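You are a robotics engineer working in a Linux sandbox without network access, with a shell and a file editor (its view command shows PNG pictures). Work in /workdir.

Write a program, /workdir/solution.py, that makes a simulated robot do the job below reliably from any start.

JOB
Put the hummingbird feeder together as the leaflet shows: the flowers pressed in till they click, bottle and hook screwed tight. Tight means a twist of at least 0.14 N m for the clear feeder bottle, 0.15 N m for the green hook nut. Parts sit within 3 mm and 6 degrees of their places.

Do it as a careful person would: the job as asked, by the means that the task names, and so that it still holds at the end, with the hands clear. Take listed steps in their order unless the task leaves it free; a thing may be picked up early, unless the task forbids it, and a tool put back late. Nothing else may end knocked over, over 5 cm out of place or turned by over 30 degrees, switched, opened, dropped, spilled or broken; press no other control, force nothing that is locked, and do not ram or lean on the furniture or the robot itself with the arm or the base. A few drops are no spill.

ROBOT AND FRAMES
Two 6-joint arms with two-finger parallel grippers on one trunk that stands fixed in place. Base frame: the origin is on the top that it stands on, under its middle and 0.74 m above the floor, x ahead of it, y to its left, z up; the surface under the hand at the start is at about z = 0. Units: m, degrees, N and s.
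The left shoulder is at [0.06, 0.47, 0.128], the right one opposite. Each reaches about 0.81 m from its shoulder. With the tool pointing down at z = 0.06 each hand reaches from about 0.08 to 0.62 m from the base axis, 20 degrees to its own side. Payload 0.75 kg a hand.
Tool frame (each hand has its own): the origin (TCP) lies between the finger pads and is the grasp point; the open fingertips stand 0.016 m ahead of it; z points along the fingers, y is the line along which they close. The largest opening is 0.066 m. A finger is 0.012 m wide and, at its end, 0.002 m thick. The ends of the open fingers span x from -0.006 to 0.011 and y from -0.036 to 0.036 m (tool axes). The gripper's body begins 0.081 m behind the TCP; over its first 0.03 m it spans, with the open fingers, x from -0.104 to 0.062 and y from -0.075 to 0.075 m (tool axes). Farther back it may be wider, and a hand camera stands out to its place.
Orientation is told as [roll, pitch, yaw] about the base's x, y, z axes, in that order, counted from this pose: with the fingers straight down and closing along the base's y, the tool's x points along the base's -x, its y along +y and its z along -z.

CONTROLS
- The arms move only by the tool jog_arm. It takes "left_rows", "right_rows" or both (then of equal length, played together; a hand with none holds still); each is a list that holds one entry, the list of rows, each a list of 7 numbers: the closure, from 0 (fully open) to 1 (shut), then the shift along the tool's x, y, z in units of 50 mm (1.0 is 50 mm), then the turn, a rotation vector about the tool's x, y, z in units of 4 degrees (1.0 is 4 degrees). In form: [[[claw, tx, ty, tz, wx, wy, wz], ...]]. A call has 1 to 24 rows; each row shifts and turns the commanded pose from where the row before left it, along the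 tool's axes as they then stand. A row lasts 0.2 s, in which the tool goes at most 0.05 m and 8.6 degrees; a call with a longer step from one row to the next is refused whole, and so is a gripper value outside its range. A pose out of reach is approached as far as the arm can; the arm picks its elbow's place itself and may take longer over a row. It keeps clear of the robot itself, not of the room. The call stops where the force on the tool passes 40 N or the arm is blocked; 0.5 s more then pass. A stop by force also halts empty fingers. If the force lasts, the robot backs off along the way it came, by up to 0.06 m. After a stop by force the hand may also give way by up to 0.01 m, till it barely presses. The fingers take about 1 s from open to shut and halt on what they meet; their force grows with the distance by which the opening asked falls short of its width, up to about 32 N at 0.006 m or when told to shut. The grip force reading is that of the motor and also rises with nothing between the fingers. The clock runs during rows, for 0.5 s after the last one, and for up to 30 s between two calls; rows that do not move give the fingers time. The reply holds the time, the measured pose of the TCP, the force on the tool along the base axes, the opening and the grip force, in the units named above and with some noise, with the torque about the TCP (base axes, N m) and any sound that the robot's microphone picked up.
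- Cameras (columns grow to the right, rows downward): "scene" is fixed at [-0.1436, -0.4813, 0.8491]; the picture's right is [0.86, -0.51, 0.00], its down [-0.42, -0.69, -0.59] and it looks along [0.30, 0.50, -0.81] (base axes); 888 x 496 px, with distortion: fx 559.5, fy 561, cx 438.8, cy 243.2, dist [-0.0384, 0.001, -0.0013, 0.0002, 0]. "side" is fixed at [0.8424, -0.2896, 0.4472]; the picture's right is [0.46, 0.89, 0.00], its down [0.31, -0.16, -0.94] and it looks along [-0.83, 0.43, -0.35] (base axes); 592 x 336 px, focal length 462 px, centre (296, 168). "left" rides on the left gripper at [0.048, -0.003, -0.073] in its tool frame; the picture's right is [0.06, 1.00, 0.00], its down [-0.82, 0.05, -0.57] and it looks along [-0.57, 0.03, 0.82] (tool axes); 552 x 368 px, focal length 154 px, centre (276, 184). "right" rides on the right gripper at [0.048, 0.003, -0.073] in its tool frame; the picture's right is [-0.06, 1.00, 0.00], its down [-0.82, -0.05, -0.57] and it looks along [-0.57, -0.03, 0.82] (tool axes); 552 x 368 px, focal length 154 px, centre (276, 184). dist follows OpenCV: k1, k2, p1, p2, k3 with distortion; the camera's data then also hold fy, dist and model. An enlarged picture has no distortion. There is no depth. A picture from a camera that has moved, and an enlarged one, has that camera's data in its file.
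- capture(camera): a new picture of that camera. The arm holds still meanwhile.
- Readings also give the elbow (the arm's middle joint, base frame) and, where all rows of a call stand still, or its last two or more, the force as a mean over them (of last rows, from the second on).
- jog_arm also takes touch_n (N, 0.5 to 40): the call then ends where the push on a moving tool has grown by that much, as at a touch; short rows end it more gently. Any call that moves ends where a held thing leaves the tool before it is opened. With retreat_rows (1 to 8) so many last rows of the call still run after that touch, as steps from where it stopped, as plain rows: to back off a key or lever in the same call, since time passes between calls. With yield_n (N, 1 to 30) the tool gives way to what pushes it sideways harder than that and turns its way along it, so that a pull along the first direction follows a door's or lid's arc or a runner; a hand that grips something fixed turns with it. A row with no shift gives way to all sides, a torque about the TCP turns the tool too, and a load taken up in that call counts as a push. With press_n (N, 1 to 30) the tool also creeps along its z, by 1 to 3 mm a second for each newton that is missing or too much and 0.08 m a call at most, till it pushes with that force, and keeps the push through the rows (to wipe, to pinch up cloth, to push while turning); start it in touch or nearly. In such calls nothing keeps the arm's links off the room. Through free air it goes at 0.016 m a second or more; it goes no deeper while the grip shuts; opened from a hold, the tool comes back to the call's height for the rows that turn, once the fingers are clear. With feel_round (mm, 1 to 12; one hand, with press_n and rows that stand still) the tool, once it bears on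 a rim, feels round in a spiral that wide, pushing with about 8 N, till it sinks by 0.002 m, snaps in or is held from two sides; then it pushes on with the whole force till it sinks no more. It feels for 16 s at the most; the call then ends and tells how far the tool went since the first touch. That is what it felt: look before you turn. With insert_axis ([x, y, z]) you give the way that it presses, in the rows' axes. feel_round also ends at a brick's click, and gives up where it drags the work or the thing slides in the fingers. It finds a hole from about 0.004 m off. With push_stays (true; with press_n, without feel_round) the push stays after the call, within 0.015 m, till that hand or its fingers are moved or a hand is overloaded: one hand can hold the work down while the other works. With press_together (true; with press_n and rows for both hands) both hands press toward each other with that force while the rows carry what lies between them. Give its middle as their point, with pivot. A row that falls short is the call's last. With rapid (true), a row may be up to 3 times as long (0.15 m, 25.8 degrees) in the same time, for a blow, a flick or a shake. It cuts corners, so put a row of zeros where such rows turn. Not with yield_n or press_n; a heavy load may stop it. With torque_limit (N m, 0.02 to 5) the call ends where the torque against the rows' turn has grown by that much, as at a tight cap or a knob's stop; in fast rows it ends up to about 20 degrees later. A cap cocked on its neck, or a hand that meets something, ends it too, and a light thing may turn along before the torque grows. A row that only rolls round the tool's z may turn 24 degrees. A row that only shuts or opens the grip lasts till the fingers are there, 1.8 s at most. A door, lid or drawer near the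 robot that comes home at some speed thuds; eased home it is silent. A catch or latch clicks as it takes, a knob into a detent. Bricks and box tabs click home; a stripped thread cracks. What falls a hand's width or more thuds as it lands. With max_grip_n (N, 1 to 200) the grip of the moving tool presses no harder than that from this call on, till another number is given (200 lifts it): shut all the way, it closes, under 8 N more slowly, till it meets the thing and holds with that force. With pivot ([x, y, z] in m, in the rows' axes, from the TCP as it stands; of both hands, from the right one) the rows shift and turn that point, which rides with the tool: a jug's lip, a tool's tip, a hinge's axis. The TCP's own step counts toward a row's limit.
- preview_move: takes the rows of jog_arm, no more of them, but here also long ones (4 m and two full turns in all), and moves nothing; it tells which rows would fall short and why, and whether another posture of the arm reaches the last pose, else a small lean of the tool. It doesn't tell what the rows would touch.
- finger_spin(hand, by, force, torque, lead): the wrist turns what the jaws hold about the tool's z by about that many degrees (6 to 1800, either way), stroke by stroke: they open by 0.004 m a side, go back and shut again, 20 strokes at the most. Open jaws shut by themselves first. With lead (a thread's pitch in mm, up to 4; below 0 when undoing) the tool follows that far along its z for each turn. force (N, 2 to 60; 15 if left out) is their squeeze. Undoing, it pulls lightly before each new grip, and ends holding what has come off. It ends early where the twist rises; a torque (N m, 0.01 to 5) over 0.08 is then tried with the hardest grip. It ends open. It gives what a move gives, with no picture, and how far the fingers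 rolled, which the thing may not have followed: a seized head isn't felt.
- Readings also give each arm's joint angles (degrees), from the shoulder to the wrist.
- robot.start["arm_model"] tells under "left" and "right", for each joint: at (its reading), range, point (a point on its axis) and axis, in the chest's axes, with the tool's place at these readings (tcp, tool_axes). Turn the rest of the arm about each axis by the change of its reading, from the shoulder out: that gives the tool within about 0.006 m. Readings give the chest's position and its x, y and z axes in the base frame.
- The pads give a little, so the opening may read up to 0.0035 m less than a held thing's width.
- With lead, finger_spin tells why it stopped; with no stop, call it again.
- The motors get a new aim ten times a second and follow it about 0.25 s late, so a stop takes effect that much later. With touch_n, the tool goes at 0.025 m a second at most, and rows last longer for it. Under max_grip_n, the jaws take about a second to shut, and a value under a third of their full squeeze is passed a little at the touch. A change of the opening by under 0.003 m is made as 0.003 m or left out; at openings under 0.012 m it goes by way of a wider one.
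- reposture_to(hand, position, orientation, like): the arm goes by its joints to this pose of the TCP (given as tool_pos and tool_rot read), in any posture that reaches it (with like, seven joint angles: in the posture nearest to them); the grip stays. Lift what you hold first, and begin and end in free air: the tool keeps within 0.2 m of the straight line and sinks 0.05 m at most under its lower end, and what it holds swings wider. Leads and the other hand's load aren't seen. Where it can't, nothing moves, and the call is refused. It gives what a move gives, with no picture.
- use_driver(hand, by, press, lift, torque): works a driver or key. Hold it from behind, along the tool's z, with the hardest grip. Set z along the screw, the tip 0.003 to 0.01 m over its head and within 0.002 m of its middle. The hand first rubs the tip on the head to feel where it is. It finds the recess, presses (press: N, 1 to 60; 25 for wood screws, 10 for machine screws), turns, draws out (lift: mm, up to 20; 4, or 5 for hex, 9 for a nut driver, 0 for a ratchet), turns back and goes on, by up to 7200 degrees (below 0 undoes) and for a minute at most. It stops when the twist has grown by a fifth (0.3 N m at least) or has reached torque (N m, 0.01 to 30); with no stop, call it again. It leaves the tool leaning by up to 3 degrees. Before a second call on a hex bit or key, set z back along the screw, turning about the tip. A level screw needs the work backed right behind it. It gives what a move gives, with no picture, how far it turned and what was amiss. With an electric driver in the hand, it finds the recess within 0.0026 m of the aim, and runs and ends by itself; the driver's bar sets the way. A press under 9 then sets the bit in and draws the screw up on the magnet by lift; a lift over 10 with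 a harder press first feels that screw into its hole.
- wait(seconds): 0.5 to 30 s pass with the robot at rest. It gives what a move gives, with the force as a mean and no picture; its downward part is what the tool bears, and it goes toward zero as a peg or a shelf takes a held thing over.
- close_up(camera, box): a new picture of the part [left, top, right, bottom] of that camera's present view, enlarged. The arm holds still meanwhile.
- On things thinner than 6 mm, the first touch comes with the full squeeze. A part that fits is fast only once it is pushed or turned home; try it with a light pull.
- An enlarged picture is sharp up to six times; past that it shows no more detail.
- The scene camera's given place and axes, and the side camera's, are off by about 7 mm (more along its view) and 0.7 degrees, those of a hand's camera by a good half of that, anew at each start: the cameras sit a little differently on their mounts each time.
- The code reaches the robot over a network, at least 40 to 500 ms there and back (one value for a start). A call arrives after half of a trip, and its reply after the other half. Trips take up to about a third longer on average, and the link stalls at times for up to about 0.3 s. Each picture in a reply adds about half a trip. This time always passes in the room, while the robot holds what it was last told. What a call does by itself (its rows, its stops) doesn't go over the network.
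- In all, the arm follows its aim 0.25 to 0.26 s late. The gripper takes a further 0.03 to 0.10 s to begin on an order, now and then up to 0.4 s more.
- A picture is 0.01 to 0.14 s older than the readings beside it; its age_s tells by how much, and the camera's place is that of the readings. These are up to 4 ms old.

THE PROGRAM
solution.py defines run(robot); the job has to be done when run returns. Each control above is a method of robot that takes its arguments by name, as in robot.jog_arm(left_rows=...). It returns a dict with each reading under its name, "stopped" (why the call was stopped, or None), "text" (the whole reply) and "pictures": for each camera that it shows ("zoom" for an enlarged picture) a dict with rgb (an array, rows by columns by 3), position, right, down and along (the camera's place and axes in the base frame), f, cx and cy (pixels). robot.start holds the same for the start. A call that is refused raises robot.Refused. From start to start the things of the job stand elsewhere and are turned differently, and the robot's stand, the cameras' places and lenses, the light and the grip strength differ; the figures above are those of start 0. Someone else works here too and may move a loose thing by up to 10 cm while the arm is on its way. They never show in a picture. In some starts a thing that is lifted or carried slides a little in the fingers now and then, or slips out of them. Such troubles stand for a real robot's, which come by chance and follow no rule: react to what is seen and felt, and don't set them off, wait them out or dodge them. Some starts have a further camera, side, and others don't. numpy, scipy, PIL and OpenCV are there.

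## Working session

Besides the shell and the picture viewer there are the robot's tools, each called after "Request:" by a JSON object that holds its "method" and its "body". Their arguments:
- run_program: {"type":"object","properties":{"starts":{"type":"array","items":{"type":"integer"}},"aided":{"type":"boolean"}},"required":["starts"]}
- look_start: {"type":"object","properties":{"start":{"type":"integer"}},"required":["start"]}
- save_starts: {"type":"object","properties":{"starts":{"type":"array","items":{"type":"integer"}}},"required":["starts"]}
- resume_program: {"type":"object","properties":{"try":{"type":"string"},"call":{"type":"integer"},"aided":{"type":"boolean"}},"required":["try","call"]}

Start 0 reads:
clock: 0.0
left_tool_pos: [0.3502, 0.0431, 0.2154]
left_tool_rot: [0.9, 0.6, -0.3]
left_ft_force: [0.6, 0.6, 1.5]
left_moment: [-0.02, -0.02, 0.0]
left_width: 0.066
left_grasp_force: 0.0
left_joint angles: [55.8, 38.5, 0.0, 34.2, 0.0, 108.4, 55.5]
left_elbow: [0.191, 0.2768, 0.3262]
right_tool_pos: [0.2695, -0.2295, 0.3362]
right_tool_rot: [-0.6, 0.4, 0.0]
right_ft_force: [0.2, -0.2, -0.1]
right_moment: [-0.02, 0.02, -0.02]
right_width: 0.066
right_grasp_force: 0.0
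right_joint angles: [48.9, -3.6, 0.0, 73.2, -0.1, 111.2, 48.8]
right_elbow: [0.086, -0.4398, 0.431]
chest position: [-0.0001, 0.0, 0.128]
chest axes: [[1.0, -0.0002, 0.0], [0.0002, 1.0, 0.0], [0.0, 0.0, 1.0]]
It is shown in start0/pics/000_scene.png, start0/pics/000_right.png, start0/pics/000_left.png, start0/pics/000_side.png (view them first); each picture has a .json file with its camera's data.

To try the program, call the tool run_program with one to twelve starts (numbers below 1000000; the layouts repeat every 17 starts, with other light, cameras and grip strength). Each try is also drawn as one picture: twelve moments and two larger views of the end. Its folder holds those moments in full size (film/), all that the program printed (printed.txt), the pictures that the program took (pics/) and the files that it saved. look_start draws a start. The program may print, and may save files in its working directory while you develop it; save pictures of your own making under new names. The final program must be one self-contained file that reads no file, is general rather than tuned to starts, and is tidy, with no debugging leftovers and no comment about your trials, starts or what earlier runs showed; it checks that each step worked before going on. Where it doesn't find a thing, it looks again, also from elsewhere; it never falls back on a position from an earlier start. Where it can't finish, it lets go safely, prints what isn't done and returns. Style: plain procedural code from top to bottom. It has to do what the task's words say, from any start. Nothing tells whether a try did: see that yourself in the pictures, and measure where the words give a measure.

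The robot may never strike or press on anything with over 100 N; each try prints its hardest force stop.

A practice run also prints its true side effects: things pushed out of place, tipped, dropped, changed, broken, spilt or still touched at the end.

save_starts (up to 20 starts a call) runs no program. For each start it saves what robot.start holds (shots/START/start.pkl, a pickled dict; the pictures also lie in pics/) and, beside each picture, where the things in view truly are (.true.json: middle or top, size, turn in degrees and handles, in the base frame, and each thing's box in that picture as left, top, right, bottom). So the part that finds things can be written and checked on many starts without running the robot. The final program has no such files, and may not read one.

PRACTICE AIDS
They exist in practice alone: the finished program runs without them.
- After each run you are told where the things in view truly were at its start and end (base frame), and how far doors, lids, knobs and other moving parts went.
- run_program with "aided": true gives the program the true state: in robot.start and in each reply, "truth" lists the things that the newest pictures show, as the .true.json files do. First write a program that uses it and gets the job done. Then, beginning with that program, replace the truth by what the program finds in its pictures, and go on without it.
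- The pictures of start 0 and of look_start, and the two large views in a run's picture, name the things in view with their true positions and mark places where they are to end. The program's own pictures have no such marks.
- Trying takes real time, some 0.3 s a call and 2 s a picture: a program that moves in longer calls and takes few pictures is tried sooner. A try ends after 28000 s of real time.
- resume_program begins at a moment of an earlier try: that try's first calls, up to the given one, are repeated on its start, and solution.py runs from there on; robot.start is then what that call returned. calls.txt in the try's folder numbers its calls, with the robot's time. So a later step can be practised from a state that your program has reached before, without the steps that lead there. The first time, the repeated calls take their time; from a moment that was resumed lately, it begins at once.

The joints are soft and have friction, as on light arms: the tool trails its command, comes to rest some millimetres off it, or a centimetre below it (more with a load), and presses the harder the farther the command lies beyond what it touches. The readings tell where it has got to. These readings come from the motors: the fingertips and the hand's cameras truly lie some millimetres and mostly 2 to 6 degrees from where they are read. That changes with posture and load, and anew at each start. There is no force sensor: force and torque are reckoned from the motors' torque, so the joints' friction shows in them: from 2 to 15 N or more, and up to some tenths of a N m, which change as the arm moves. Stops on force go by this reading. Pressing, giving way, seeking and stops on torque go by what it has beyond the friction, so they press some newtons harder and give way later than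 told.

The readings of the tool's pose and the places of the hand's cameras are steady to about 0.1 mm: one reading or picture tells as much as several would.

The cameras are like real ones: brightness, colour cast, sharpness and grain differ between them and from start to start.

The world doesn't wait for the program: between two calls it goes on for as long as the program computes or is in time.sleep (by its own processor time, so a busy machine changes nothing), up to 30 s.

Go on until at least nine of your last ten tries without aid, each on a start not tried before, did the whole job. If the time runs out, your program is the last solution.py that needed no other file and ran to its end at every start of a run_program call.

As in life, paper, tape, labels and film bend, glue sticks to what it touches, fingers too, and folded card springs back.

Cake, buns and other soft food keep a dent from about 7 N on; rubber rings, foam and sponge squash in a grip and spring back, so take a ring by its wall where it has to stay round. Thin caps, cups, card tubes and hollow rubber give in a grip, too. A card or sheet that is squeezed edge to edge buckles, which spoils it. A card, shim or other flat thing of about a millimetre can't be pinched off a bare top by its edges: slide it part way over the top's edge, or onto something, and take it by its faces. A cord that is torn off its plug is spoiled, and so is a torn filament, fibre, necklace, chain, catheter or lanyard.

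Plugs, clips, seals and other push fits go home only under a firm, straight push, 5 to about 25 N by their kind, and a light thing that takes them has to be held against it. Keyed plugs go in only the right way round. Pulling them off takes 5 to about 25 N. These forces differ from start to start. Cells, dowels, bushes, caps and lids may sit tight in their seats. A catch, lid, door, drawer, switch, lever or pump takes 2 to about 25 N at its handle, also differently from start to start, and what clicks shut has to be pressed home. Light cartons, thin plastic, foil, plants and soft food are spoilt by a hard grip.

```bash
cd /workdir; ls -laR . | head -50; cat start0/pics/*.json; nproc; free -g; python3 -c "import sys,numpy,scipy,cv2,PIL;print(sys.version,numpy.__version__,scipy.__version__,cv2.__version__,PIL.__version__)"
```

```text
.:
total 16
drwxr-xr-x  4 agent agent 4096 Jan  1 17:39 .
drwxr-xr-x 22 root  root  4096 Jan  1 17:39 ..
drwxr-xr-x  2 agent agent 4096 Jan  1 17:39 pics
drwxr-xr-x  3 agent agent 4096 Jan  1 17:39 start0

./pics:
total 8
drwxr-xr-x 2 agent agent 4096 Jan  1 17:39 .
drwxr-xr-x 4 agent agent 4096 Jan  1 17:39 ..

./start0:
total 12
drwxr-xr-x 3 agent agent 4096 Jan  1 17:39 .
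drwxr-xr-x 4 agent agent 4096 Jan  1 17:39 ..
drwxr-xr-x 2 agent agent 4096 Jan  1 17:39 pics

./start0/pics:
total 1488
drwxr-xr-x 2 agent agent   4096 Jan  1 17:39 .
drwxr-xr-x 3 agent agent   4096 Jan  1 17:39 ..
-rw-r--r-- 1 agent agent    197 Jan  1  1970 000_left.json
-rw-r--r-- 1 agent agent 317915 Jan  1  1970 000_left.png
-rw-r--r-- 1 agent agent    199 Jan  1  1970 000_right.json
-rw-r--r-- 1 agent agent 235428 Jan  1  1970 000_right.png
-rw-r--r-- 1 agent agent    278 Jan  1  1970 000_scene.json
-rw-r--r-- 1 agent agent 579885 Jan  1  1970 000_scene.png
-rw-r--r-- 1 agent agent    198 Jan  1  1970 000_side.json
-rw-r--r-- 1 agent agent 356666 Jan  1  1970 000_side.png
{"position": [0.3028, 0.0396, 0.2892], "right": [-0.0546, 0.9984, 0.0164], "down": [0.8239, 0.0358, 0.5655], "along": [0.564, 0.0444, -0.8245], "f": 154.5, "cx": 276.0, "cy": 184.0, "age_s": 0.051}{"position": [0.2227, -0.226, 0.4095], "right": [0.0588, 0.9982, -0.0105], "down": [0.8218, -0.0425, 0.5682], "along": [0.5667, -0.042, -0.8228], "f": 154.5, "cx": 276.0, "cy": 184.0, "age_s": 0.032}{"position": [-0.1436, -0.4813, 0.8491], "right": [0.8574, -0.5147, 0.0], "down": [-0.4171, -0.6948, -0.5859], "along": [0.3016, 0.5023, -0.8104], "f": 559.5, "cx": 438.8, "cy": 243.2, "fy": 561.0, "dist": [-0.0384, 0.001, -0.0013, 0.0002, 0], "model": "radial", "age_s": 0.098}{"position": [0.8424, -0.2896, 0.4472], "right": [0.4575, 0.8892, 0.0], "down": [0.3124, -0.1607, -0.9362], "along": [-0.8325, 0.4283, -0.3513], "f": 461.6, "cx": 296.0, "cy": 168.0, "age_s": 0.072}2
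               total        used        free      shared  buff/cache   available
Mem:               3           0           3           0           0           3
Swap:              0           0           0
3.13.15 (main, Aug  5 2026, 12:25:43) [GCC 15.3.0] 2.3.5 1.16.1 4.12.0 12.3.0
```

View /workdir/start0/pics/000_scene.png

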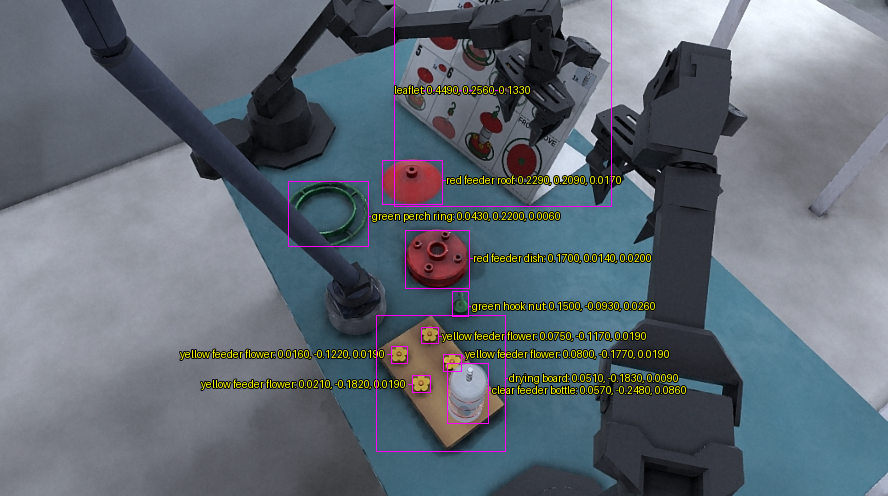

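View /workdir/start0/pics/000_right.png

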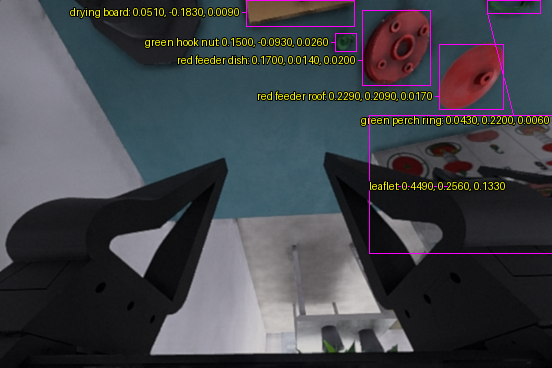

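View /workdir/start0/pics/000_left.png

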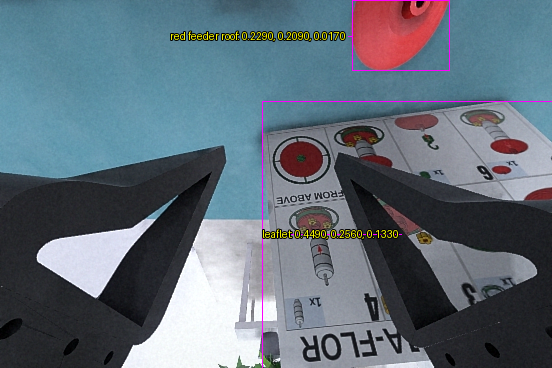

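View /workdir/start0/pics/000_side.png

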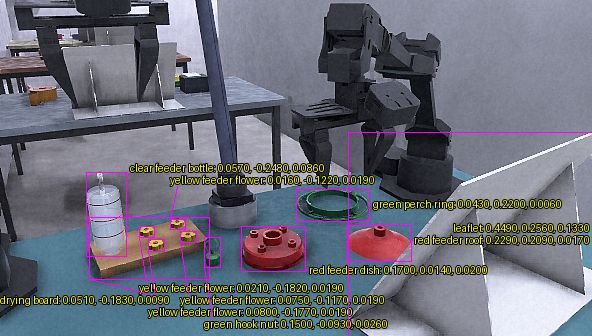

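Request:
{"method": "save_starts", "body": {"starts": [0,1,2,3,4,5,6,7,8,9,10,11,12,13,14,15,16]}}

```text
shots/0: start.pkl, pics/000_scene.true.json, pics/000_right.true.json, pics/000_left.true.json, pics/000_side.true.json
shots/1: start.pkl, pics/000_scene.true.json, pics/000_right.true.json, pics/000_left.true.json, pics/000_side.true.json
shots/2: start.pkl, pics/000_scene.true.json, pics/000_right.true.json, pics/000_left.true.json, pics/000_side.true.json
shots/3: start.pkl, pics/000_scene.true.json, pics/000_right.true.json, pics/000_left.true.json, pics/000_side.true.json
shots/4: start.pkl, pics/000_scene.true.json, pics/000_right.true.json, pics/000_left.true.json, pics/000_side.true.json
shots/5: start.pkl, pics/000_scene.true.json, pics/000_right.true.json, pics/000_left.true.json, pics/000_side.true.json
shots/6: start.pkl, pics/000_scene.true.json, pics/000_right.true.json, pics/000_left.true.json, pics/000_side.true.json
shots/7: start.pkl, pics/000_scene.true.json, pics/000_right.true.json, pics/000_left.true.json, pics/000_side.true.json
shots/8: start.pkl, pics/000_scene.true.json, pics/000_right.true.json, pics/000_left.true.json, pics/000_side.true.json
shots/9: start.pkl, pics/000_scene.true.json, pics/000_right.true.json, pics/000_left.true.json, pics/000_side.true.json
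shots/10: start.pkl, pics/000_scene.true.json, pics/000_right.true.json, pics/000_left.true.json, pics/000_side.true.json
shots/11: start.pkl, pics/000_scene.true.json, pics/000_right.true.json, pics/000_left.true.json, pics/000_side.true.json
shots/12: start.pkl, pics/000_scene.true.json, pics/000_right.true.json, pics/000_left.true.json, pics/000_side.true.json
shots/13: start.pkl, pics/000_scene.true.json, pics/000_right.true.json, pics/000_left.true.json, pics/000_side.true.json
shots/14: start.pkl, pics/000_scene.true.json, pics/000_right.true.json, pics/000_left.true.json, pics/000_side.true.json
shots/15: start.pkl, pics/000_scene.true.json, pics/000_right.true.json, pics/000_left.true.json, pics/000_side.true.json
shots/16: start.pkl, pics/000_scene.true.json, pics/000_right.true.json, pics/000_left.true.json, pics/000_side.true.json
```

```bash
cd /workdir; ls shots/0 shots/0/pics; cat shots/0/pics/000_scene.true.json; echo; python3 -c "
import pickle,numpy as np
s=pickle.load(open('shots/0/start.pkl','rb'))
for k,v in s.items():
    if k=='pictures':
        for c,p in v.items(): print(c,{a:(b if a!='rgb' else b.shape) for a,b in p.items()})
    else: print(k,repr(v))
"
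```

```text
shots/0:
pics
start.pkl

shots/0/pics:
000_left.json
000_left.png
000_left.true.json
000_right.json
000_right.png
000_right.true.json
000_scene.json
000_scene.png
000_scene.true.json
000_side.json
000_side.png
000_side.true.json
{"time_s": 0.0, "things": [{"name": "red feeder dish", "centre": [0.17, 0.014, 0.02], "size": [0.116, 0.116, 0.04], "yaw": -99.0, "tilt": 0, "foot_top_z": [0.0, 0.04], "box": [405, 230, 469, 288]}, {"name": "green perch ring", "centre": [0.043, 0.22, 0.006], "size": [0.165, 0.165, 0.015], "yaw": -77.0, "tilt": 0, "foot_top_z": [-0.001, 0.014], "box": [288, 181, 368, 246]}, {"name": "red feeder roof", "centre": [0.229, 0.209, 0.017], "size": [0.124, 0.122, 0.034], "yaw": -92.0, "tilt": 0, "foot_top_z": [0.0, 0.034], "box": [382, 160, 442, 204]}, {"name": "yellow feeder flower", "centre": [0.016, -0.122, 0.019], "size": [0.026, 0.027, 0.017], "yaw": -85.0, "tilt": 0, "foot_top_z": [0.01, 0.027], "box": [391, 346, 407, 363]}, {"name": "yellow feeder flower", "centre": [0.021, -0.182, 0.019], "size": [0.026, 0.027, 0.017], "yaw": -85.0, "tilt": 0, "foot_top_z": [0.01, 0.027], "box": [412, 375, 430, 392]}, {"name": "yellow feeder flower", "centre": [0.075, -0.117, 0.019], "size": [0.026, 0.027, 0.017], "yaw": -85.0, "tilt": 0, "foot_top_z": [0.01, 0.027], "box": [421, 327, 438, 343]}, {"name": "yellow feeder flower", "centre": [0.08, -0.177, 0.019], "size": [0.026, 0.027, 0.017], "yaw": -85.0, "tilt": 0, "foot_top_z": [0.01, 0.027], "box": [443, 354, 461, 371]}, {"name": "clear feeder bottle", "centre": [0.057, -0.248, 0.086], "size": [0.052, 0.052, 0.16], "yaw": -85.0, "tilt": 0, "foot_top_z": [0.006, 0.166], "box": [447, 363, 488, 423]}, {"name": "green hook nut", "centre": [0.15, -0.093, 0.026], "size": [0.028, 0.025, 0.052], "yaw": -113.0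, "tilt": 0, "foot_top_z": [0.0, 0.052], "box": [452, 291, 468, 316]}, {"name": "leaflet", "centre": [0.449, 0.256, 0.133], "size": [0.42, 0.193, 0.265], "yaw": -80.0, "tilt": 0, "foot_top_z": [0.0, 0.265], "box": [394, -21, 611, 206]}, {"name": "drying board", "centre": [0.051, -0.183, 0.009], "size": [0.19, 0.11, 0.018], "yaw": -85.0, "tilt": 0, "foot_top_z": [0.0, 0.018], "box": [376, 315, 505, 451]}]}
stopped None
text 'clock: 0.0\nleft_tool_pos: [0.3502, 0.0431, 0.2154]\nleft_tool_rot: [0.9, 0.6, -0.3]\nleft_ft_force: [0.6, 0.6, 1.5]\nleft_moment: [-0.02, -0.02, 0.0]\nleft_width: 0.066\nleft_grasp_force: 0.0\nleft_joint angles: [55.8, 38.5, 0.0, 34.2, 0.0, 108.4, 55.5]\nleft_elbow: [0.191, 0.2768, 0.3262]\nright_tool_pos: [0.2695, -0.2295, 0.3362]\nright_tool_rot: [-0.6, 0.4, 0.0]\nright_ft_force: [0.2, -0.2, -0.1]\nright_moment: [-0.02, 0.02, -0.02]\nright_width: 0.066\nright_grasp_force: 0.0\nright_joint angles: [48.9, -3.6, 0.0, 73.2, -0.1, 111.2, 48.8]\nright_elbow: [0.086, -0.4398, 0.431]\nchest position: [-0.0001, 0.0, 0.128]\nchest axes: [[1.0, -0.0002, 0.0], [0.0002, 1.0, 0.0], [0.0, 0.0, 1.0]]'
clock 0.0
left_tool_pos [0.3502, 0.0431, 0.2154]
left_tool_rot [0.9, 0.6, -0.3]
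left_ft_force [0.6, 0.6, 1.5]
left_moment [-0.02, -0.02, 0.0]
left_width 0.066
left_grasp_force 0.0
left_joint angles [55.8, 38.5, 0.0, 34.2, 0.0, 108.4, 55.5]
left_elbow [0.191, 0.2768, 0.3262]
right_tool_pos [0.2695, -0.2295, 0.3362]
right_tool_rot [-0.6, 0.4, 0.0]
right_ft_force [0.2, -0.2, -0.1]
right_moment [-0.02, 0.02, -0.02]
right_width 0.066
right_grasp_force 0.0
right_joint angles [48.9, -3.6, 0.0, 73.2, -0.1, 111.2, 48.8]
right_elbow [0.086, -0.4398, 0.431]
chest position [-0.0001, 0.0, 0.128]
chest axes [[1.0, -0.0002, 0.0], [0.0002, 1.0, 0.0], [0.0, 0.0, 1.0]]
scene {'position': array([-0.1436, -0.4813,  0.8491]), 'right': array([ 0.8574, -0.5147,  0.    ]), 'down': array([-0.4171, -0.6948, -0.5859]), 'along': array([ 0.3016,  0.5023, -0.8104]), 'f': 559.5, 'cx': 438.8, 'cy': 243.2, 'fy': 561.0, 'dist': array([-0.0384,  0.001 , -0.0013,  0.0002,  0.    ]), 'model': 'radial', 'age_s': 0.098, 'rgb': (496, 888, 3)}
right {'position': array([ 0.2227, -0.226 ,  0.4095]), 'right': array([ 0.0588,  0.9982, -0.0105]), 'down': array([ 0.8218, -0.0425,  0.5682]), 'along': array([ 0.5667, -0.042 , -0.8228]), 'f': 154.5, 'cx': 276.0, 'cy': 184.0, 'age_s': 0.032, 'rgb': (368, 552, 3)}
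left {'position': array([0.3028, 0.0396, 0.2892]), 'right': array([-0.0546,  0.9984,  0.0164]), 'down': array([0.8239, 0.0358, 0.5655]), 'along': array([ 0.564 ,  0.0444, -0.8245]), 'f': 154.5, 'cx': 276.0, 'cy': 184.0, 'age_s': 0.051, 'rgb': (368, 552, 3)}
side {'position': array([ 0.8424, -0.2896,  0.4472]), 'right': array([0.4575, 0.8892, 0.    ]), 'down': array([ 0.3124, -0.1607, -0.9362]), 'along': array([-0.8325,  0.4283, -0.3513]), 'f': 461.6, 'cx': 296.0, 'cy': 168.0, 'age_s': 0.072, 'rgb': (336, 592, 3)}
arm_model {'left': {'at': [55.8, 38.46, 0.0, 34.25, 0.03, 108.4, 55.45], 'range': [[-175.0, 175.0], [-104.0, 70.0], [0.0, 0.0], [2.0, 178.0], [-175.0, 175.0], [-105.0, 126.0], [-175.0, 175.0]], 'point': [[0.06, 0.47, -0.048], [0.06, 0.47, 0.0], [0.06, 0.47, 0.0], [0.1911, 0.2771, 0.1979], [0.2985, 0.1192, 0.2574], [0.3521, 0.0402, 0.2871], [0.3509, 0.0419, 0.1824]], 'axis': [[0.0, 0.0, -1.0], [0.827, 0.5621, 0.0], [0.0, 0.0, 0.0], [0.827, 0.5621, 0.0], [-0.5367, 0.7897, -0.2973], [0.8271, 0.562, -0.0006], [0.0113, -0.0156, 0.9998]], 'slides': [False, False, False, False, False, False, False], 'tcp': [0.3499, 0.0433, 0.0874], 'tool_axes': [[-0.9999, 0.0053, 0.0106], [0.0055, 0.9999, 0.0155], [-0.0105, 0.0156, -0.9998]]}, 'right': {'at': [48.95, -3.64, 0.0, 73.19, -0.06, 111.2, 48.84], 'range': [[-175.0, 175.0], [-104.0, 70.0], [0.0, 0.0], [2.0, 178.0], [-175.0, 175.0], [-105.0, 126.0], [-175.0, 175.0]], 'point': [[0.06, -0.47, -0.048], [0.06, -0.47, 0.0], [0.06, -0.47, 0.0], [0.0865, -0.4395, 0.3032], [0.2096, -0.2982, 0.3731], [0.2711, -0.2276, 0.408], [0.2703, -0.2287, 0.3033]], 'axis': [[0.0, 0.0, 1.0], [-0.7541, 0.6568, 0.0], [0.0, 0.0, 0.0], [-0.7541, 0.6568, 0.0], [0.6154, 0.7066, 0.3494], [-0.7539, 0.657, -0.0009], [-0.0079, -0.0104, -0.9999]], 'slides': [False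, False, False, False, False, False, False], 'tcp': [0.2696, -0.2297, 0.2083], 'tool_axes': [[-1.0, -0.0007, 0.0071], [-0.0008, 0.9999, -0.0104], [-0.0071, -0.0104, -0.9999]]}}
```

```bash
cd /workdir; python3 -c "
import json,glob,pickle
for s in range(17):
    d=json.load(open(f'shots/{s}/pics/000_scene.true.json'))
    st=pickle.load(open(f'shots/{s}/start.pkl','rb'))
    print('---',s, list(st['pictures']), st['left_tool_pos'],st['left_tool_rot'],st['right_tool_pos'],st['right_tool_rot'],st['chest position'], st['pictures']['scene']['position'], st['pictures']['scene']['f'], st['pictures']['scene']['rgb'].shape)
    for t in d['things']:
        print('  ',t['name'],t['centre'],t['size'],t['yaw'],t['foot_top_z'])
"
python3 -c "
from PIL import Image
W,H=888,496
for k in range(3):
    im=Image.new('RGB',(W*2,H*3))
    for i in range(6):
        s=k*6+i
        if s>16: break
        a=Image.open(f'/workdir/shots/{s}/pics/000_scene.png'); im.paste(a,((i%2)*W,(i//2)*H))
    im.save(f'/workdir/pics/sheet{k}.png')
"
```

```text
--- 0 ['scene', 'right', 'left', 'side'] [0.3502, 0.0431, 0.2154] [0.9, 0.6, -0.3] [0.2695, -0.2295, 0.3362] [-0.6, 0.4, 0.0] [-0.0001, 0.0, 0.128] [-0.1436 -0.4813  0.8491] 559.5 (496, 888, 3)
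   red feeder dish [0.17, 0.014, 0.02] [0.116, 0.116, 0.04] -99.0 [0.0, 0.04]
   green perch ring [0.043, 0.22, 0.006] [0.165, 0.165, 0.015] -77.0 [-0.001, 0.014]
   red feeder roof [0.229, 0.209, 0.017] [0.124, 0.122, 0.034] -92.0 [0.0, 0.034]
   yellow feeder flower [0.016, -0.122, 0.019] [0.026, 0.027, 0.017] -85.0 [0.01, 0.027]
   yellow feeder flower [0.021, -0.182, 0.019] [0.026, 0.027, 0.017] -85.0 [0.01, 0.027]
   yellow feeder flower [0.075, -0.117, 0.019] [0.026, 0.027, 0.017] -85.0 [0.01, 0.027]
   yellow feeder flower [0.08, -0.177, 0.019] [0.026, 0.027, 0.017] -85.0 [0.01, 0.027]
   clear feeder bottle [0.057, -0.248, 0.086] [0.052, 0.052, 0.16] -85.0 [0.006, 0.166]
   green hook nut [0.15, -0.093, 0.026] [0.028, 0.025, 0.052] -113.0 [0.0, 0.052]
   leaflet [0.449, 0.256, 0.133] [0.42, 0.193, 0.265] -80.0 [0.0, 0.265]
   drying board [0.051, -0.183, 0.009] [0.19, 0.11, 0.018] -85.0 [0.0, 0.018]
--- 1 ['scene', 'right', 'left', 'side'] [0.3967, 0.4697, 0.2766] [0.1, 0.8, 0.0] [0.2966, -0.4423, 0.2823] [-0.2, 0.5, 0.0] [0.0001, 0.0, 0.1278] [-0.4303 -0.5747  0.7686] 655.1 (496, 888, 3)
   red feeder dish [0.168, -0.068, 0.02] [0.116, 0.116, 0.04] -108.0 [0.0, 0.04]
   green perch ring [0.031, 0.204, 0.006] [0.165, 0.165, 0.015] -67.0 [-0.001, 0.014]
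   red feeder roof [0.225, 0.152, 0.017] [0.124, 0.122, 0.034] -92.0 [0.0, 0.034]
   yellow feeder flower [0.076, -0.194, 0.019] [0.026, 0.027, 0.017] -93.0 [0.01, 0.027]
   yellow feeder flower [0.072, -0.254, 0.019] [0.026, 0.027, 0.017] -93.0 [0.01, 0.027]
   yellow feeder flower [0.135, -0.197, 0.019] [0.026, 0.027, 0.017] -93.0 [0.01, 0.027]
   yellow feeder flower [0.132, -0.257, 0.019] [0.026, 0.027, 0.017] -93.0 [0.01, 0.027]
   clear feeder bottle [0.098, -0.324, 0.086] [0.052, 0.052, 0.16] -93.0 [0.006, 0.166]
   green hook nut [0.271, -0.21, 0.026] [0.028, 0.025, 0.052] -69.0 [0.0, 0.052]
   leaflet [0.413, 0.161, 0.133] [0.42, 0.193, 0.265] -86.0 [0.0, 0.265]
   drying board [0.102, -0.259, 0.009] [0.19, 0.11, 0.018] -93.0 [0.0, 0.018]
--- 2 ['scene', 'right', 'left', 'side'] [0.3455, 0.0697, 0.2166] [0.6, 0.5, -0.4] [0.2967, -0.1909, 0.2534] [-0.5, 0.5, 0.2] [0.0001, -0.0002, 0.1278] [-0.1701 -0.4506  0.9067] 477.4 (496, 888, 3)
   red feeder dish [0.147, 0.049, 0.02] [0.116, 0.116, 0.04] -66.0 [0.0, 0.04]
   green perch ring [0.046, 0.259, 0.006] [0.165, 0.165, 0.015] -74.0 [-0.001, 0.014]
   red feeder roof [0.239, 0.283, 0.017] [0.124, 0.122, 0.034] -106.0 [0.0, 0.034]
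   yellow feeder flower [0.005, -0.187, 0.019] [0.026, 0.027, 0.017] -89.0 [0.01, 0.027]
   yellow feeder flower [0.005, -0.247, 0.019] [0.026, 0.027, 0.017] -89.0 [0.01, 0.027]
   yellow feeder flower [0.065, -0.186, 0.019] [0.026, 0.027, 0.017] -89.0 [0.01, 0.027]
   yellow feeder flower [0.065, -0.246, 0.019] [0.026, 0.027, 0.017] -89.0 [0.01, 0.027]
   clear feeder bottle [0.036, -0.316, 0.086] [0.052, 0.052, 0.16] -89.0 [0.006, 0.166]
   green hook nut [0.133, -0.066, 0.026] [0.028, 0.025, 0.052] -118.0 [0.0, 0.052]
   leaflet [0.455, 0.188, 0.133] [0.42, 0.193, 0.265] -85.0 [0.0, 0.265]
   drying board [0.035, -0.251, 0.009] [0.19, 0.11, 0.018] -89.0 [0.0, 0.018]
--- 3 ['scene', 'right', 'left', 'side'] [0.3416, 0.0863, 0.216] [0.8, 0.6, -0.4] [0.3131, -0.2771, 0.2598] [-0.5, 0.6, -0.2] [0.0001, -0.0, 0.128] [-0.2274  0.4037  1.4177] 655.1 (496, 888, 3)
   red feeder dish [0.161, 0.043, 0.02] [0.116, 0.116, 0.04] -57.0 [0.0, 0.04]
   green perch ring [0.073, 0.274, 0.006] [0.165, 0.165, 0.015] -90.0 [-0.001, 0.014]
   red feeder roof [0.266, 0.251, 0.017] [0.124, 0.122, 0.034] -89.0 [0.0, 0.034]
   yellow feeder flower [0.008, -0.168, 0.019] [0.026, 0.027, 0.017] -84.0 [0.01, 0.027]
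   yellow feeder flower [0.014, -0.228, 0.019] [0.026, 0.027, 0.017] -84.0 [0.01, 0.027]
   yellow feeder flower [0.068, -0.162, 0.019] [0.026, 0.027, 0.017] -84.0 [0.01, 0.027]
   yellow feeder flower [0.074, -0.222, 0.019] [0.026, 0.027, 0.017] -84.0 [0.01, 0.027]
   clear feeder bottle [0.051, -0.293, 0.086] [0.052, 0.052, 0.16] -84.0 [0.006, 0.166]
   green hook nut [0.196, -0.111, 0.026] [0.028, 0.025, 0.052] -83.0 [0.0, 0.052]
   leaflet [0.471, 0.346, 0.133] [0.42, 0.193, 0.265] -86.0 [0.0, 0.265]
   drying board [0.045, -0.229, 0.009] [0.19, 0.11, 0.018] -84.0 [0.0, 0.018]
--- 4 ['scene', 'right', 'left', 'side'] [0.2885, -0.004, 0.2155] [0.9, 0.5, -0.3] [0.4249, -0.3808, 0.2442] [-0.4, 0.8, 0.0] [0.0, 0.0, 0.1281] [-0.2743  0.9265  1.0193] 655.1 (496, 888, 3)
   red feeder dish [0.154, 0.058, 0.02] [0.116, 0.116, 0.04] -67.0 [0.0, 0.04]
   green perch ring [0.066, 0.266, 0.006] [0.165, 0.165, 0.015] -82.0 [-0.001, 0.014]
   red feeder roof [0.25, 0.218, 0.017] [0.124, 0.122, 0.034] -97.0 [0.0, 0.034]
   yellow feeder flower [0.017, -0.204, 0.019] [0.026, 0.027, 0.017] -65.0 [0.01, 0.027]
   yellow feeder flower [0.042, -0.258, 0.019] [0.026, 0.027, 0.017] -65.0 [0.01, 0.027]
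   yellow feeder flower [0.071, -0.178, 0.019] [0.026, 0.027, 0.017] -65.0 [0.01, 0.027]
   yellow feeder flower [0.097, -0.232, 0.019] [0.026, 0.027, 0.017] -65.0 [0.01, 0.027]
   clear feeder bottle [0.099, -0.308, 0.086] [0.052, 0.052, 0.16] -65.0 [0.006, 0.166]
   green hook nut [0.074, -0.107, 0.026] [0.028, 0.025, 0.052] -109.0 [0.0, 0.052]
   leaflet [0.48, 0.265, 0.133] [0.42, 0.193, 0.265] -84.0 [0.0, 0.265]
   drying board [0.071, -0.249, 0.009] [0.19, 0.11, 0.018] -65.0 [0.0, 0.018]
--- 5 ['scene', 'right', 'left', 'side'] [0.344, 0.0746, 0.2164] [0.8, 0.6, -0.3] [0.3268, -0.2615, 0.2759] [-0.5, 0.4, 0.0] [-0.0001, 0.0001, 0.128] [-0.1776 -0.4996  0.8615] 563.6 (496, 888, 3)
   red feeder dish [0.154, 0.009, 0.02] [0.116, 0.116, 0.04] -93.0 [0.0, 0.04]
   green perch ring [0.023, 0.268, 0.006] [0.165, 0.165, 0.015] -70.0 [-0.001, 0.014]
   red feeder roof [0.224, 0.245, 0.017] [0.124, 0.122, 0.034] -94.0 [0.0, 0.034]
   yellow feeder flower [0.074, -0.207, 0.019] [0.026, 0.027, 0.017] -87.0 [0.01, 0.027]
   yellow feeder flower [0.077, -0.267, 0.019] [0.026, 0.027, 0.017] -87.0 [0.01, 0.027]
   yellow feeder flower [0.134, -0.204, 0.019] [0.026, 0.027, 0.017] -87.0 [0.01, 0.027]
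   yellow feeder flower [0.137, -0.264, 0.019] [0.026, 0.027, 0.017] -87.0 [0.01, 0.027]
   clear feeder bottle [0.111, -0.334, 0.086] [0.052, 0.052, 0.16] -87.0 [0.006, 0.166]
   green hook nut [0.287, -0.027, 0.026] [0.028, 0.025, 0.052] -115.0 [0.0, 0.052]
   leaflet [0.44, 0.179, 0.133] [0.42, 0.193, 0.265] -95.0 [0.0, 0.265]
   drying board [0.107, -0.27, 0.009] [0.19, 0.11, 0.018] -87.0 [0.0, 0.018]
--- 6 ['scene', 'right', 'left', 'side'] [0.3648, 0.3887, 0.2721] [0.2, 0.7, -0.1] [0.2889, 0.0081, 0.2157] [-0.8, 0.3, 0.2] [-0.0, -0.0002, 0.1279] [-0.2087  0.4476  0.8448] 655.1 (496, 888, 3)
   red feeder dish [0.148, 0.104, 0.02] [0.116, 0.116, 0.04] 94.0 [0.0, 0.04]
   green perch ring [0.206, -0.135, 0.006] [0.165, 0.165, 0.015] 110.0 [-0.001, 0.014]
   red feeder roof [0.024, -0.123, 0.017] [0.124, 0.122, 0.034] 90.0 [0.0, 0.034]
   yellow feeder flower [0.195, 0.227, 0.019] [0.026, 0.027, 0.017] 64.0 [0.01, 0.027]
   yellow feeder flower [0.221, 0.281, 0.019] [0.026, 0.027, 0.017] 64.0 [0.01, 0.027]
   yellow feeder flower [0.141, 0.254, 0.019] [0.026, 0.027, 0.017] 64.0 [0.01, 0.027]
   yellow feeder flower [0.168, 0.308, 0.019] [0.026, 0.027, 0.017] 64.0 [0.01, 0.027]
   clear feeder bottle [0.225, 0.356, 0.086] [0.052, 0.052, 0.16] 64.0 [0.006, 0.166]
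   green hook nut [0.066, 0.219, 0.026] [0.028, 0.025, 0.052] 77.0 [0.0, 0.052]
   drying board [0.196, 0.298, 0.009] [0.19, 0.11, 0.018] 64.0 [0.0, 0.018]
--- 7 ['scene', 'right', 'left', 'side'] [0.3501, 0.0382, 0.2158] [0.9, 0.6, -0.3] [0.3043, -0.1795, 0.2818] [-0.5, 0.5, 0.2] [-0.0, -0.0002, 0.1278] [-0.3903 -0.3281  0.8479] 655.1 (496, 888, 3)
   red feeder dish [0.145, 0.016, 0.02] [0.116, 0.116, 0.04] -103.0 [0.0, 0.04]
   green perch ring [0.039, 0.25, 0.006] [0.165, 0.165, 0.015] -67.0 [-0.001, 0.014]
   red feeder roof [0.225, 0.282, 0.017] [0.124, 0.122, 0.034] -91.0 [0.0, 0.034]
   yellow feeder flower [0.016, -0.136, 0.019] [0.026, 0.027, 0.017] -83.0 [0.01, 0.027]
   yellow feeder flower [0.023, -0.196, 0.019] [0.026, 0.027, 0.017] -83.0 [0.01, 0.027]
   yellow feeder flower [0.075, -0.129, 0.019] [0.026, 0.027, 0.017] -83.0 [0.01, 0.027]
   yellow feeder flower [0.083, -0.188, 0.019] [0.026, 0.027, 0.017] -83.0 [0.01, 0.027]
   clear feeder bottle [0.061, -0.261, 0.086] [0.052, 0.052, 0.16] -83.0 [0.006, 0.166]
   green hook nut [0.207, -0.096, 0.026] [0.028, 0.025, 0.052] -121.0 [0.0, 0.052]
   leaflet [0.429, 0.174, 0.133] [0.42, 0.193, 0.265] -98.0 [0.0, 0.265]
   drying board [0.053, -0.196, 0.009] [0.19, 0.11, 0.018] -83.0 [0.0, 0.018]
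--- 8 ['scene', 'right', 'left', 'side'] [0.3375, 0.1006, 0.2171] [0.7, 0.6, -0.4] [0.3429, -0.2382, 0.25] [-0.6, 0.5, 0.0] [-0.0, -0.0001, 0.1282] [-0.3959 -0.389   0.8205] 585.5 (496, 888, 3)
   red feeder dish [0.152, 0.039, 0.02] [0.116, 0.116, 0.04] -108.0 [0.0, 0.04]
   green perch ring [0.05, 0.264, 0.006] [0.165, 0.165, 0.015] -74.0 [-0.001, 0.014]
   red feeder roof [0.235, 0.242, 0.017] [0.124, 0.122, 0.034] -95.0 [0.0, 0.034]
   yellow feeder flower [0.007, -0.142, 0.019] [0.026, 0.027, 0.017] -64.0 [0.01, 0.027]
   yellow feeder flower [0.033, -0.196, 0.019] [0.026, 0.027, 0.017] -64.0 [0.01, 0.027]
   yellow feeder flower [0.061, -0.116, 0.019] [0.026, 0.027, 0.017] -64.0 [0.01, 0.027]
   yellow feeder flower [0.087, -0.17, 0.019] [0.026, 0.027, 0.017] -64.0 [0.01, 0.027]
   clear feeder bottle [0.09, -0.245, 0.086] [0.052, 0.052, 0.16] -64.0 [0.006, 0.166]
   green hook nut [0.27, -0.08, 0.026] [0.028, 0.025, 0.052] -110.0 [0.0, 0.052]
   leaflet [0.433, 0.296, 0.133] [0.42, 0.193, 0.265] -91.0 [0.0, 0.265]
   drying board [0.062, -0.187, 0.009] [0.19, 0.11, 0.018] -64.0 [0.0, 0.018]
--- 9 ['scene', 'right', 'left', 'side'] [0.3413, 0.0885, 0.2165] [0.8, 0.6, -0.2] [0.3029, -0.1808, 0.2663] [-0.4, 0.5, 0.3] [0.0, 0.0002, 0.128] [-0.3477 -0.4144  0.8178] 601.7 (496, 888, 3)
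   red feeder dish [0.142, 0.041, 0.02] [0.116, 0.116, 0.04] -97.0 [0.0, 0.04]
   green perch ring [0.027, 0.248, 0.006] [0.165, 0.165, 0.015] -72.0 [-0.001, 0.014]
   red feeder roof [0.241, 0.213, 0.017] [0.124, 0.122, 0.034] -104.0 [0.0, 0.034]
   yellow feeder flower [0.02, -0.097, 0.019] [0.026, 0.027, 0.017] -94.0 [0.01, 0.027]
   yellow feeder flower [0.015, -0.157, 0.019] [0.026, 0.027, 0.017] -94.0 [0.01, 0.027]
   yellow feeder flower [0.08, -0.101, 0.019] [0.026, 0.027, 0.017] -94.0 [0.01, 0.027]
   yellow feeder flower [0.075, -0.161, 0.019] [0.026, 0.027, 0.017] -94.0 [0.01, 0.027]
   clear feeder bottle [0.04, -0.228, 0.086] [0.052, 0.052, 0.16] -94.0 [0.006, 0.166]
   green hook nut [0.22, -0.141, 0.026] [0.028, 0.025, 0.052] -67.0 [0.0, 0.052]
   leaflet [0.492, 0.186, 0.133] [0.42, 0.193, 0.265] -92.0 [0.0, 0.265]
   drying board [0.045, -0.163, 0.009] [0.19, 0.11, 0.018] -94.0 [0.0, 0.018]
--- 10 ['scene', 'right', 'left', 'side'] [0.347, 0.0627, 0.2161] [0.7, 0.5, -0.3] [0.2943, -0.195, 0.2744] [-0.4, 0.5, 0.2] [-0.0002, -0.0001, 0.1281] [-0.1879 -0.4468  0.8092] 532.7 (496, 888, 3)
   red feeder dish [0.154, 0.029, 0.02] [0.116, 0.116, 0.04] -83.0 [0.0, 0.04]
   green perch ring [0.035, 0.25, 0.006] [0.165, 0.165, 0.015] -74.0 [-0.001, 0.014]
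   red feeder roof [0.222, 0.225, 0.017] [0.124, 0.122, 0.034] -91.0 [0.0, 0.034]
   yellow feeder flower [0.054, -0.115, 0.019] [0.026, 0.027, 0.017] -94.0 [0.01, 0.027]
   yellow feeder flower [0.05, -0.175, 0.019] [0.026, 0.027, 0.017] -94.0 [0.01, 0.027]
   yellow feeder flower [0.114, -0.12, 0.019] [0.026, 0.027, 0.017] -94.0 [0.01, 0.027]
   yellow feeder flower [0.11, -0.179, 0.019] [0.026, 0.027, 0.017] -94.0 [0.01, 0.027]
   clear feeder bottle [0.075, -0.246, 0.086] [0.052, 0.052, 0.16] -94.0 [0.006, 0.166]
   green hook nut [0.182, -0.076, 0.026] [0.028, 0.025, 0.052] -88.0 [0.0, 0.052]
   leaflet [0.451, 0.199, 0.133] [0.42, 0.193, 0.265] -79.0 [0.0, 0.265]
   drying board [0.08, -0.182, 0.009] [0.19, 0.11, 0.018] -94.0 [0.0, 0.018]
--- 11 ['scene', 'right', 'left', 'side'] [0.3505, 0.0353, 0.2157] [0.9, 0.5, -0.4] [0.3546, -0.3268, 0.2911] [-0.5, 0.6, 0.0] [-0.0001, 0.0, 0.128] [-0.3671  0.4706  0.772 ] 490.7 (496, 888, 3)
   red feeder dish [0.182, 0.001, 0.02] [0.116, 0.116, 0.04] -102.0 [0.0, 0.04]
   green perch ring [0.032, 0.196, 0.006] [0.165, 0.165, 0.015] -66.0 [-0.001, 0.014]
   red feeder roof [0.22, 0.19, 0.017] [0.124, 0.122, 0.034] -90.0 [0.0, 0.034]
   yellow feeder flower [0.036, -0.123, 0.019] [0.026, 0.027, 0.017] -85.0 [0.01, 0.027]
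   yellow feeder flower [0.041, -0.183, 0.019] [0.026, 0.027, 0.017] -85.0 [0.01, 0.027]
   yellow feeder flower [0.096, -0.118, 0.019] [0.026, 0.027, 0.017] -85.0 [0.01, 0.027]
   yellow feeder flower [0.101, -0.178, 0.019] [0.026, 0.027, 0.017] -85.0 [0.01, 0.027]
   clear feeder bottle [0.077, -0.249, 0.086] [0.052, 0.052, 0.16] -85.0 [0.006, 0.166]
   green hook nut [0.275, -0.144, 0.026] [0.028, 0.025, 0.052] -120.0 [0.0, 0.052]
   leaflet [0.431, 0.064, 0.133] [0.42, 0.193, 0.265] -83.0 [0.0, 0.265]
   drying board [0.071, -0.184, 0.009] [0.19, 0.11, 0.018] -85.0 [0.0, 0.018]
--- 12 ['scene', 'right', 'left', 'side'] [0.3362, 0.1065, 0.2591] [0.8, 0.5, -0.3] [0.3069, -0.1736, 0.2601] [-0.7, 0.4, 0.2] [0.0001, 0.0, 0.128] [-0.1956 -0.41    0.8934] 553.4 (496, 888, 3)
   red feeder dish [0.137, 0.058, 0.02] [0.116, 0.116, 0.04] -62.0 [0.0, 0.04]
   green perch ring [0.035, 0.28, 0.006] [0.165, 0.165, 0.015] -63.0 [-0.001, 0.014]
   red feeder roof [0.231, 0.254, 0.017] [0.124, 0.122, 0.034] -87.0 [0.0, 0.034]
   yellow feeder flower [0.043, -0.099, 0.019] [0.026, 0.027, 0.017] -118.0 [0.01, 0.027]
   yellow feeder flower [0.015, -0.152, 0.019] [0.026, 0.027, 0.017] -118.0 [0.01, 0.027]
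   yellow feeder flower [0.096, -0.127, 0.019] [0.026, 0.027, 0.017] -118.0 [0.01, 0.027]
   yellow feeder flower [0.068, -0.18, 0.019] [0.026, 0.027, 0.017] -118.0 [0.01, 0.027]
   clear feeder bottle [0.01, -0.227, 0.086] [0.052, 0.052, 0.16] -118.0 [0.006, 0.166]
   green hook nut [0.27, -0.091, 0.026] [0.028, 0.025, 0.052] -118.0 [0.0, 0.052]
   leaflet [0.412, 0.262, 0.133] [0.42, 0.193, 0.265] -91.0 [0.0, 0.265]
   drying board [0.04, -0.17, 0.009] [0.19, 0.11, 0.018] -118.0 [0.0, 0.018]
--- 13 ['scene', 'right', 'left', 'side'] [0.3502, 0.0388, 0.2154] [0.9, 0.5, -0.3] [0.315, -0.275, 0.2856] [-0.5, 0.5, 0.2] [-0.0001, 0.0002, 0.1281] [-0.3916 -0.4451  0.7483] 601.1 (496, 888, 3)
   red feeder dish [0.166, 0.007, 0.02] [0.116, 0.116, 0.04] -78.0 [0.0, 0.04]
   green perch ring [0.039, 0.28, 0.006] [0.165, 0.165, 0.015] -73.0 [-0.001, 0.014]
   red feeder roof [0.22, 0.24, 0.017] [0.124, 0.122, 0.034] -90.0 [0.0, 0.034]
   yellow feeder flower [0.045, -0.174, 0.019] [0.026, 0.027, 0.017] -111.0 [0.01, 0.027]
   yellow feeder flower [0.023, -0.229, 0.019] [0.026, 0.027, 0.017] -111.0 [0.01, 0.027]
   yellow feeder flower [0.101, -0.195, 0.019] [0.026, 0.027, 0.017] -111.0 [0.01, 0.027]
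   yellow feeder flower [0.079, -0.251, 0.019] [0.026, 0.027, 0.017] -111.0 [0.01, 0.027]
   clear feeder bottle [0.026, -0.305, 0.086] [0.052, 0.052, 0.16] -111.0 [0.006, 0.166]
   green hook nut [0.213, -0.095, 0.026] [0.028, 0.025, 0.052] -86.0 [0.0, 0.052]
   leaflet [0.396, 0.167, 0.133] [0.42, 0.193, 0.265] -91.0 [0.0, 0.265]
   drying board [0.05, -0.244, 0.009] [0.19, 0.11, 0.018] -111.0 [0.0, 0.018]
--- 14 ['scene', 'right', 'left', 'side'] [0.3458, 0.0682, 0.2164] [0.8, 0.5, -0.3] [0.297, -0.1908, 0.2816] [-0.5, 0.5, 0.2] [-0.0, 0.0, 0.128] [-0.3386 -0.5179  0.825 ] 611.8 (496, 888, 3)
   red feeder dish [0.138, 0.033, 0.02] [0.116, 0.116, 0.04] -96.0 [0.0, 0.04]
   green perch ring [0.044, 0.272, 0.006] [0.165, 0.165, 0.015] -71.0 [-0.001, 0.014]
   red feeder roof [0.255, 0.271, 0.017] [0.124, 0.122, 0.034] -53.0 [0.0, 0.034]
   yellow feeder flower [0.025, -0.187, 0.019] [0.026, 0.027, 0.017] -82.0 [0.01, 0.027]
   yellow feeder flower [0.033, -0.247, 0.019] [0.026, 0.027, 0.017] -82.0 [0.01, 0.027]
   yellow feeder flower [0.084, -0.179, 0.019] [0.026, 0.027, 0.017] -82.0 [0.01, 0.027]
   yellow feeder flower [0.092, -0.239, 0.019] [0.026, 0.027, 0.017] -82.0 [0.01, 0.027]
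   clear feeder bottle [0.072, -0.311, 0.086] [0.052, 0.052, 0.16] -82.0 [0.006, 0.166]
   green hook nut [0.281, 0.0, 0.026] [0.028, 0.025, 0.052] -59.0 [0.0, 0.052]
   leaflet [0.471, 0.283, 0.133] [0.42, 0.193, 0.265] -92.0 [0.0, 0.265]
   drying board [0.063, -0.247, 0.009] [0.19, 0.11, 0.018] -82.0 [0.0, 0.018]
--- 15 ['scene', 'right', 'left', 'side'] [0.2879, 0.0068, 0.2159] [0.8, 0.4, -0.3] [0.3737, -0.3431, 0.2406] [-0.3, 0.9, 0.1] [-0.0, -0.0001, 0.128] [-0.2431  0.6061  0.7585] 501.1 (496, 888, 3)
   red feeder dish [0.142, 0.049, 0.02] [0.116, 0.116, 0.04] -101.0 [0.0, 0.04]
   green perch ring [0.032, 0.241, 0.006] [0.165, 0.165, 0.015] -72.0 [-0.001, 0.014]
   red feeder roof [0.234, 0.206, 0.017] [0.124, 0.122, 0.034] -95.0 [0.0, 0.034]
   yellow feeder flower [0.05, -0.174, 0.019] [0.026, 0.027, 0.017] -83.0 [0.01, 0.027]
   yellow feeder flower [0.057, -0.234, 0.019] [0.026, 0.027, 0.017] -83.0 [0.01, 0.027]
   yellow feeder flower [0.109, -0.167, 0.019] [0.026, 0.027, 0.017] -83.0 [0.01, 0.027]
   yellow feeder flower [0.116, -0.227, 0.019] [0.026, 0.027, 0.017] -83.0 [0.01, 0.027]
   clear feeder bottle [0.094, -0.299, 0.086] [0.052, 0.052, 0.16] -83.0 [0.006, 0.166]
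   green hook nut [0.247, -0.156, 0.026] [0.028, 0.025, 0.052] -109.0 [0.0, 0.052]
   leaflet [0.466, 0.207, 0.133] [0.42, 0.193, 0.265] -86.0 [0.0, 0.265]
   drying board [0.087, -0.235, 0.009] [0.19, 0.11, 0.018] -83.0 [0.0, 0.018]
--- 16 ['scene', 'right', 'left', 'side'] [0.3481, 0.0553, 0.2154] [0.8, 0.6, -0.3] [0.2686, -0.2301, 0.3334] [-0.5, 0.6, 0.2] [-0.0001, -0.0002, 0.1279] [-0.5417  0.8269  0.8585] 655.1 (496, 888, 3)
   red feeder dish [0.175, 0.052, 0.02] [0.116, 0.116, 0.04] -72.0 [0.0, 0.04]
   green perch ring [0.041, 0.277, 0.006] [0.165, 0.165, 0.015] -65.0 [-0.001, 0.014]
   red feeder roof [0.239, 0.239, 0.017] [0.124, 0.122, 0.034] -103.0 [0.0, 0.034]
   yellow feeder flower [0.021, -0.122, 0.019] [0.026, 0.027, 0.017] -87.0 [0.01, 0.027]
   yellow feeder flower [0.024, -0.182, 0.019] [0.026, 0.027, 0.017] -87.0 [0.01, 0.027]
   yellow feeder flower [0.081, -0.119, 0.019] [0.026, 0.027, 0.017] -87.0 [0.01, 0.027]
   yellow feeder flower [0.084, -0.179, 0.019] [0.026, 0.027, 0.017] -87.0 [0.01, 0.027]
   clear feeder bottle [0.057, -0.25, 0.086] [0.052, 0.052, 0.16] -87.0 [0.006, 0.166]
   green hook nut [0.201, -0.174, 0.026] [0.028, 0.025, 0.052] -122.0 [0.0, 0.052]
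   leaflet [0.435, 0.145, 0.133] [0.42, 0.193, 0.265] -92.0 [0.0, 0.265]
   drying board [0.054, -0.185, 0.009] [0.19, 0.11, 0.018] -87.0 [0.0, 0.018]
```

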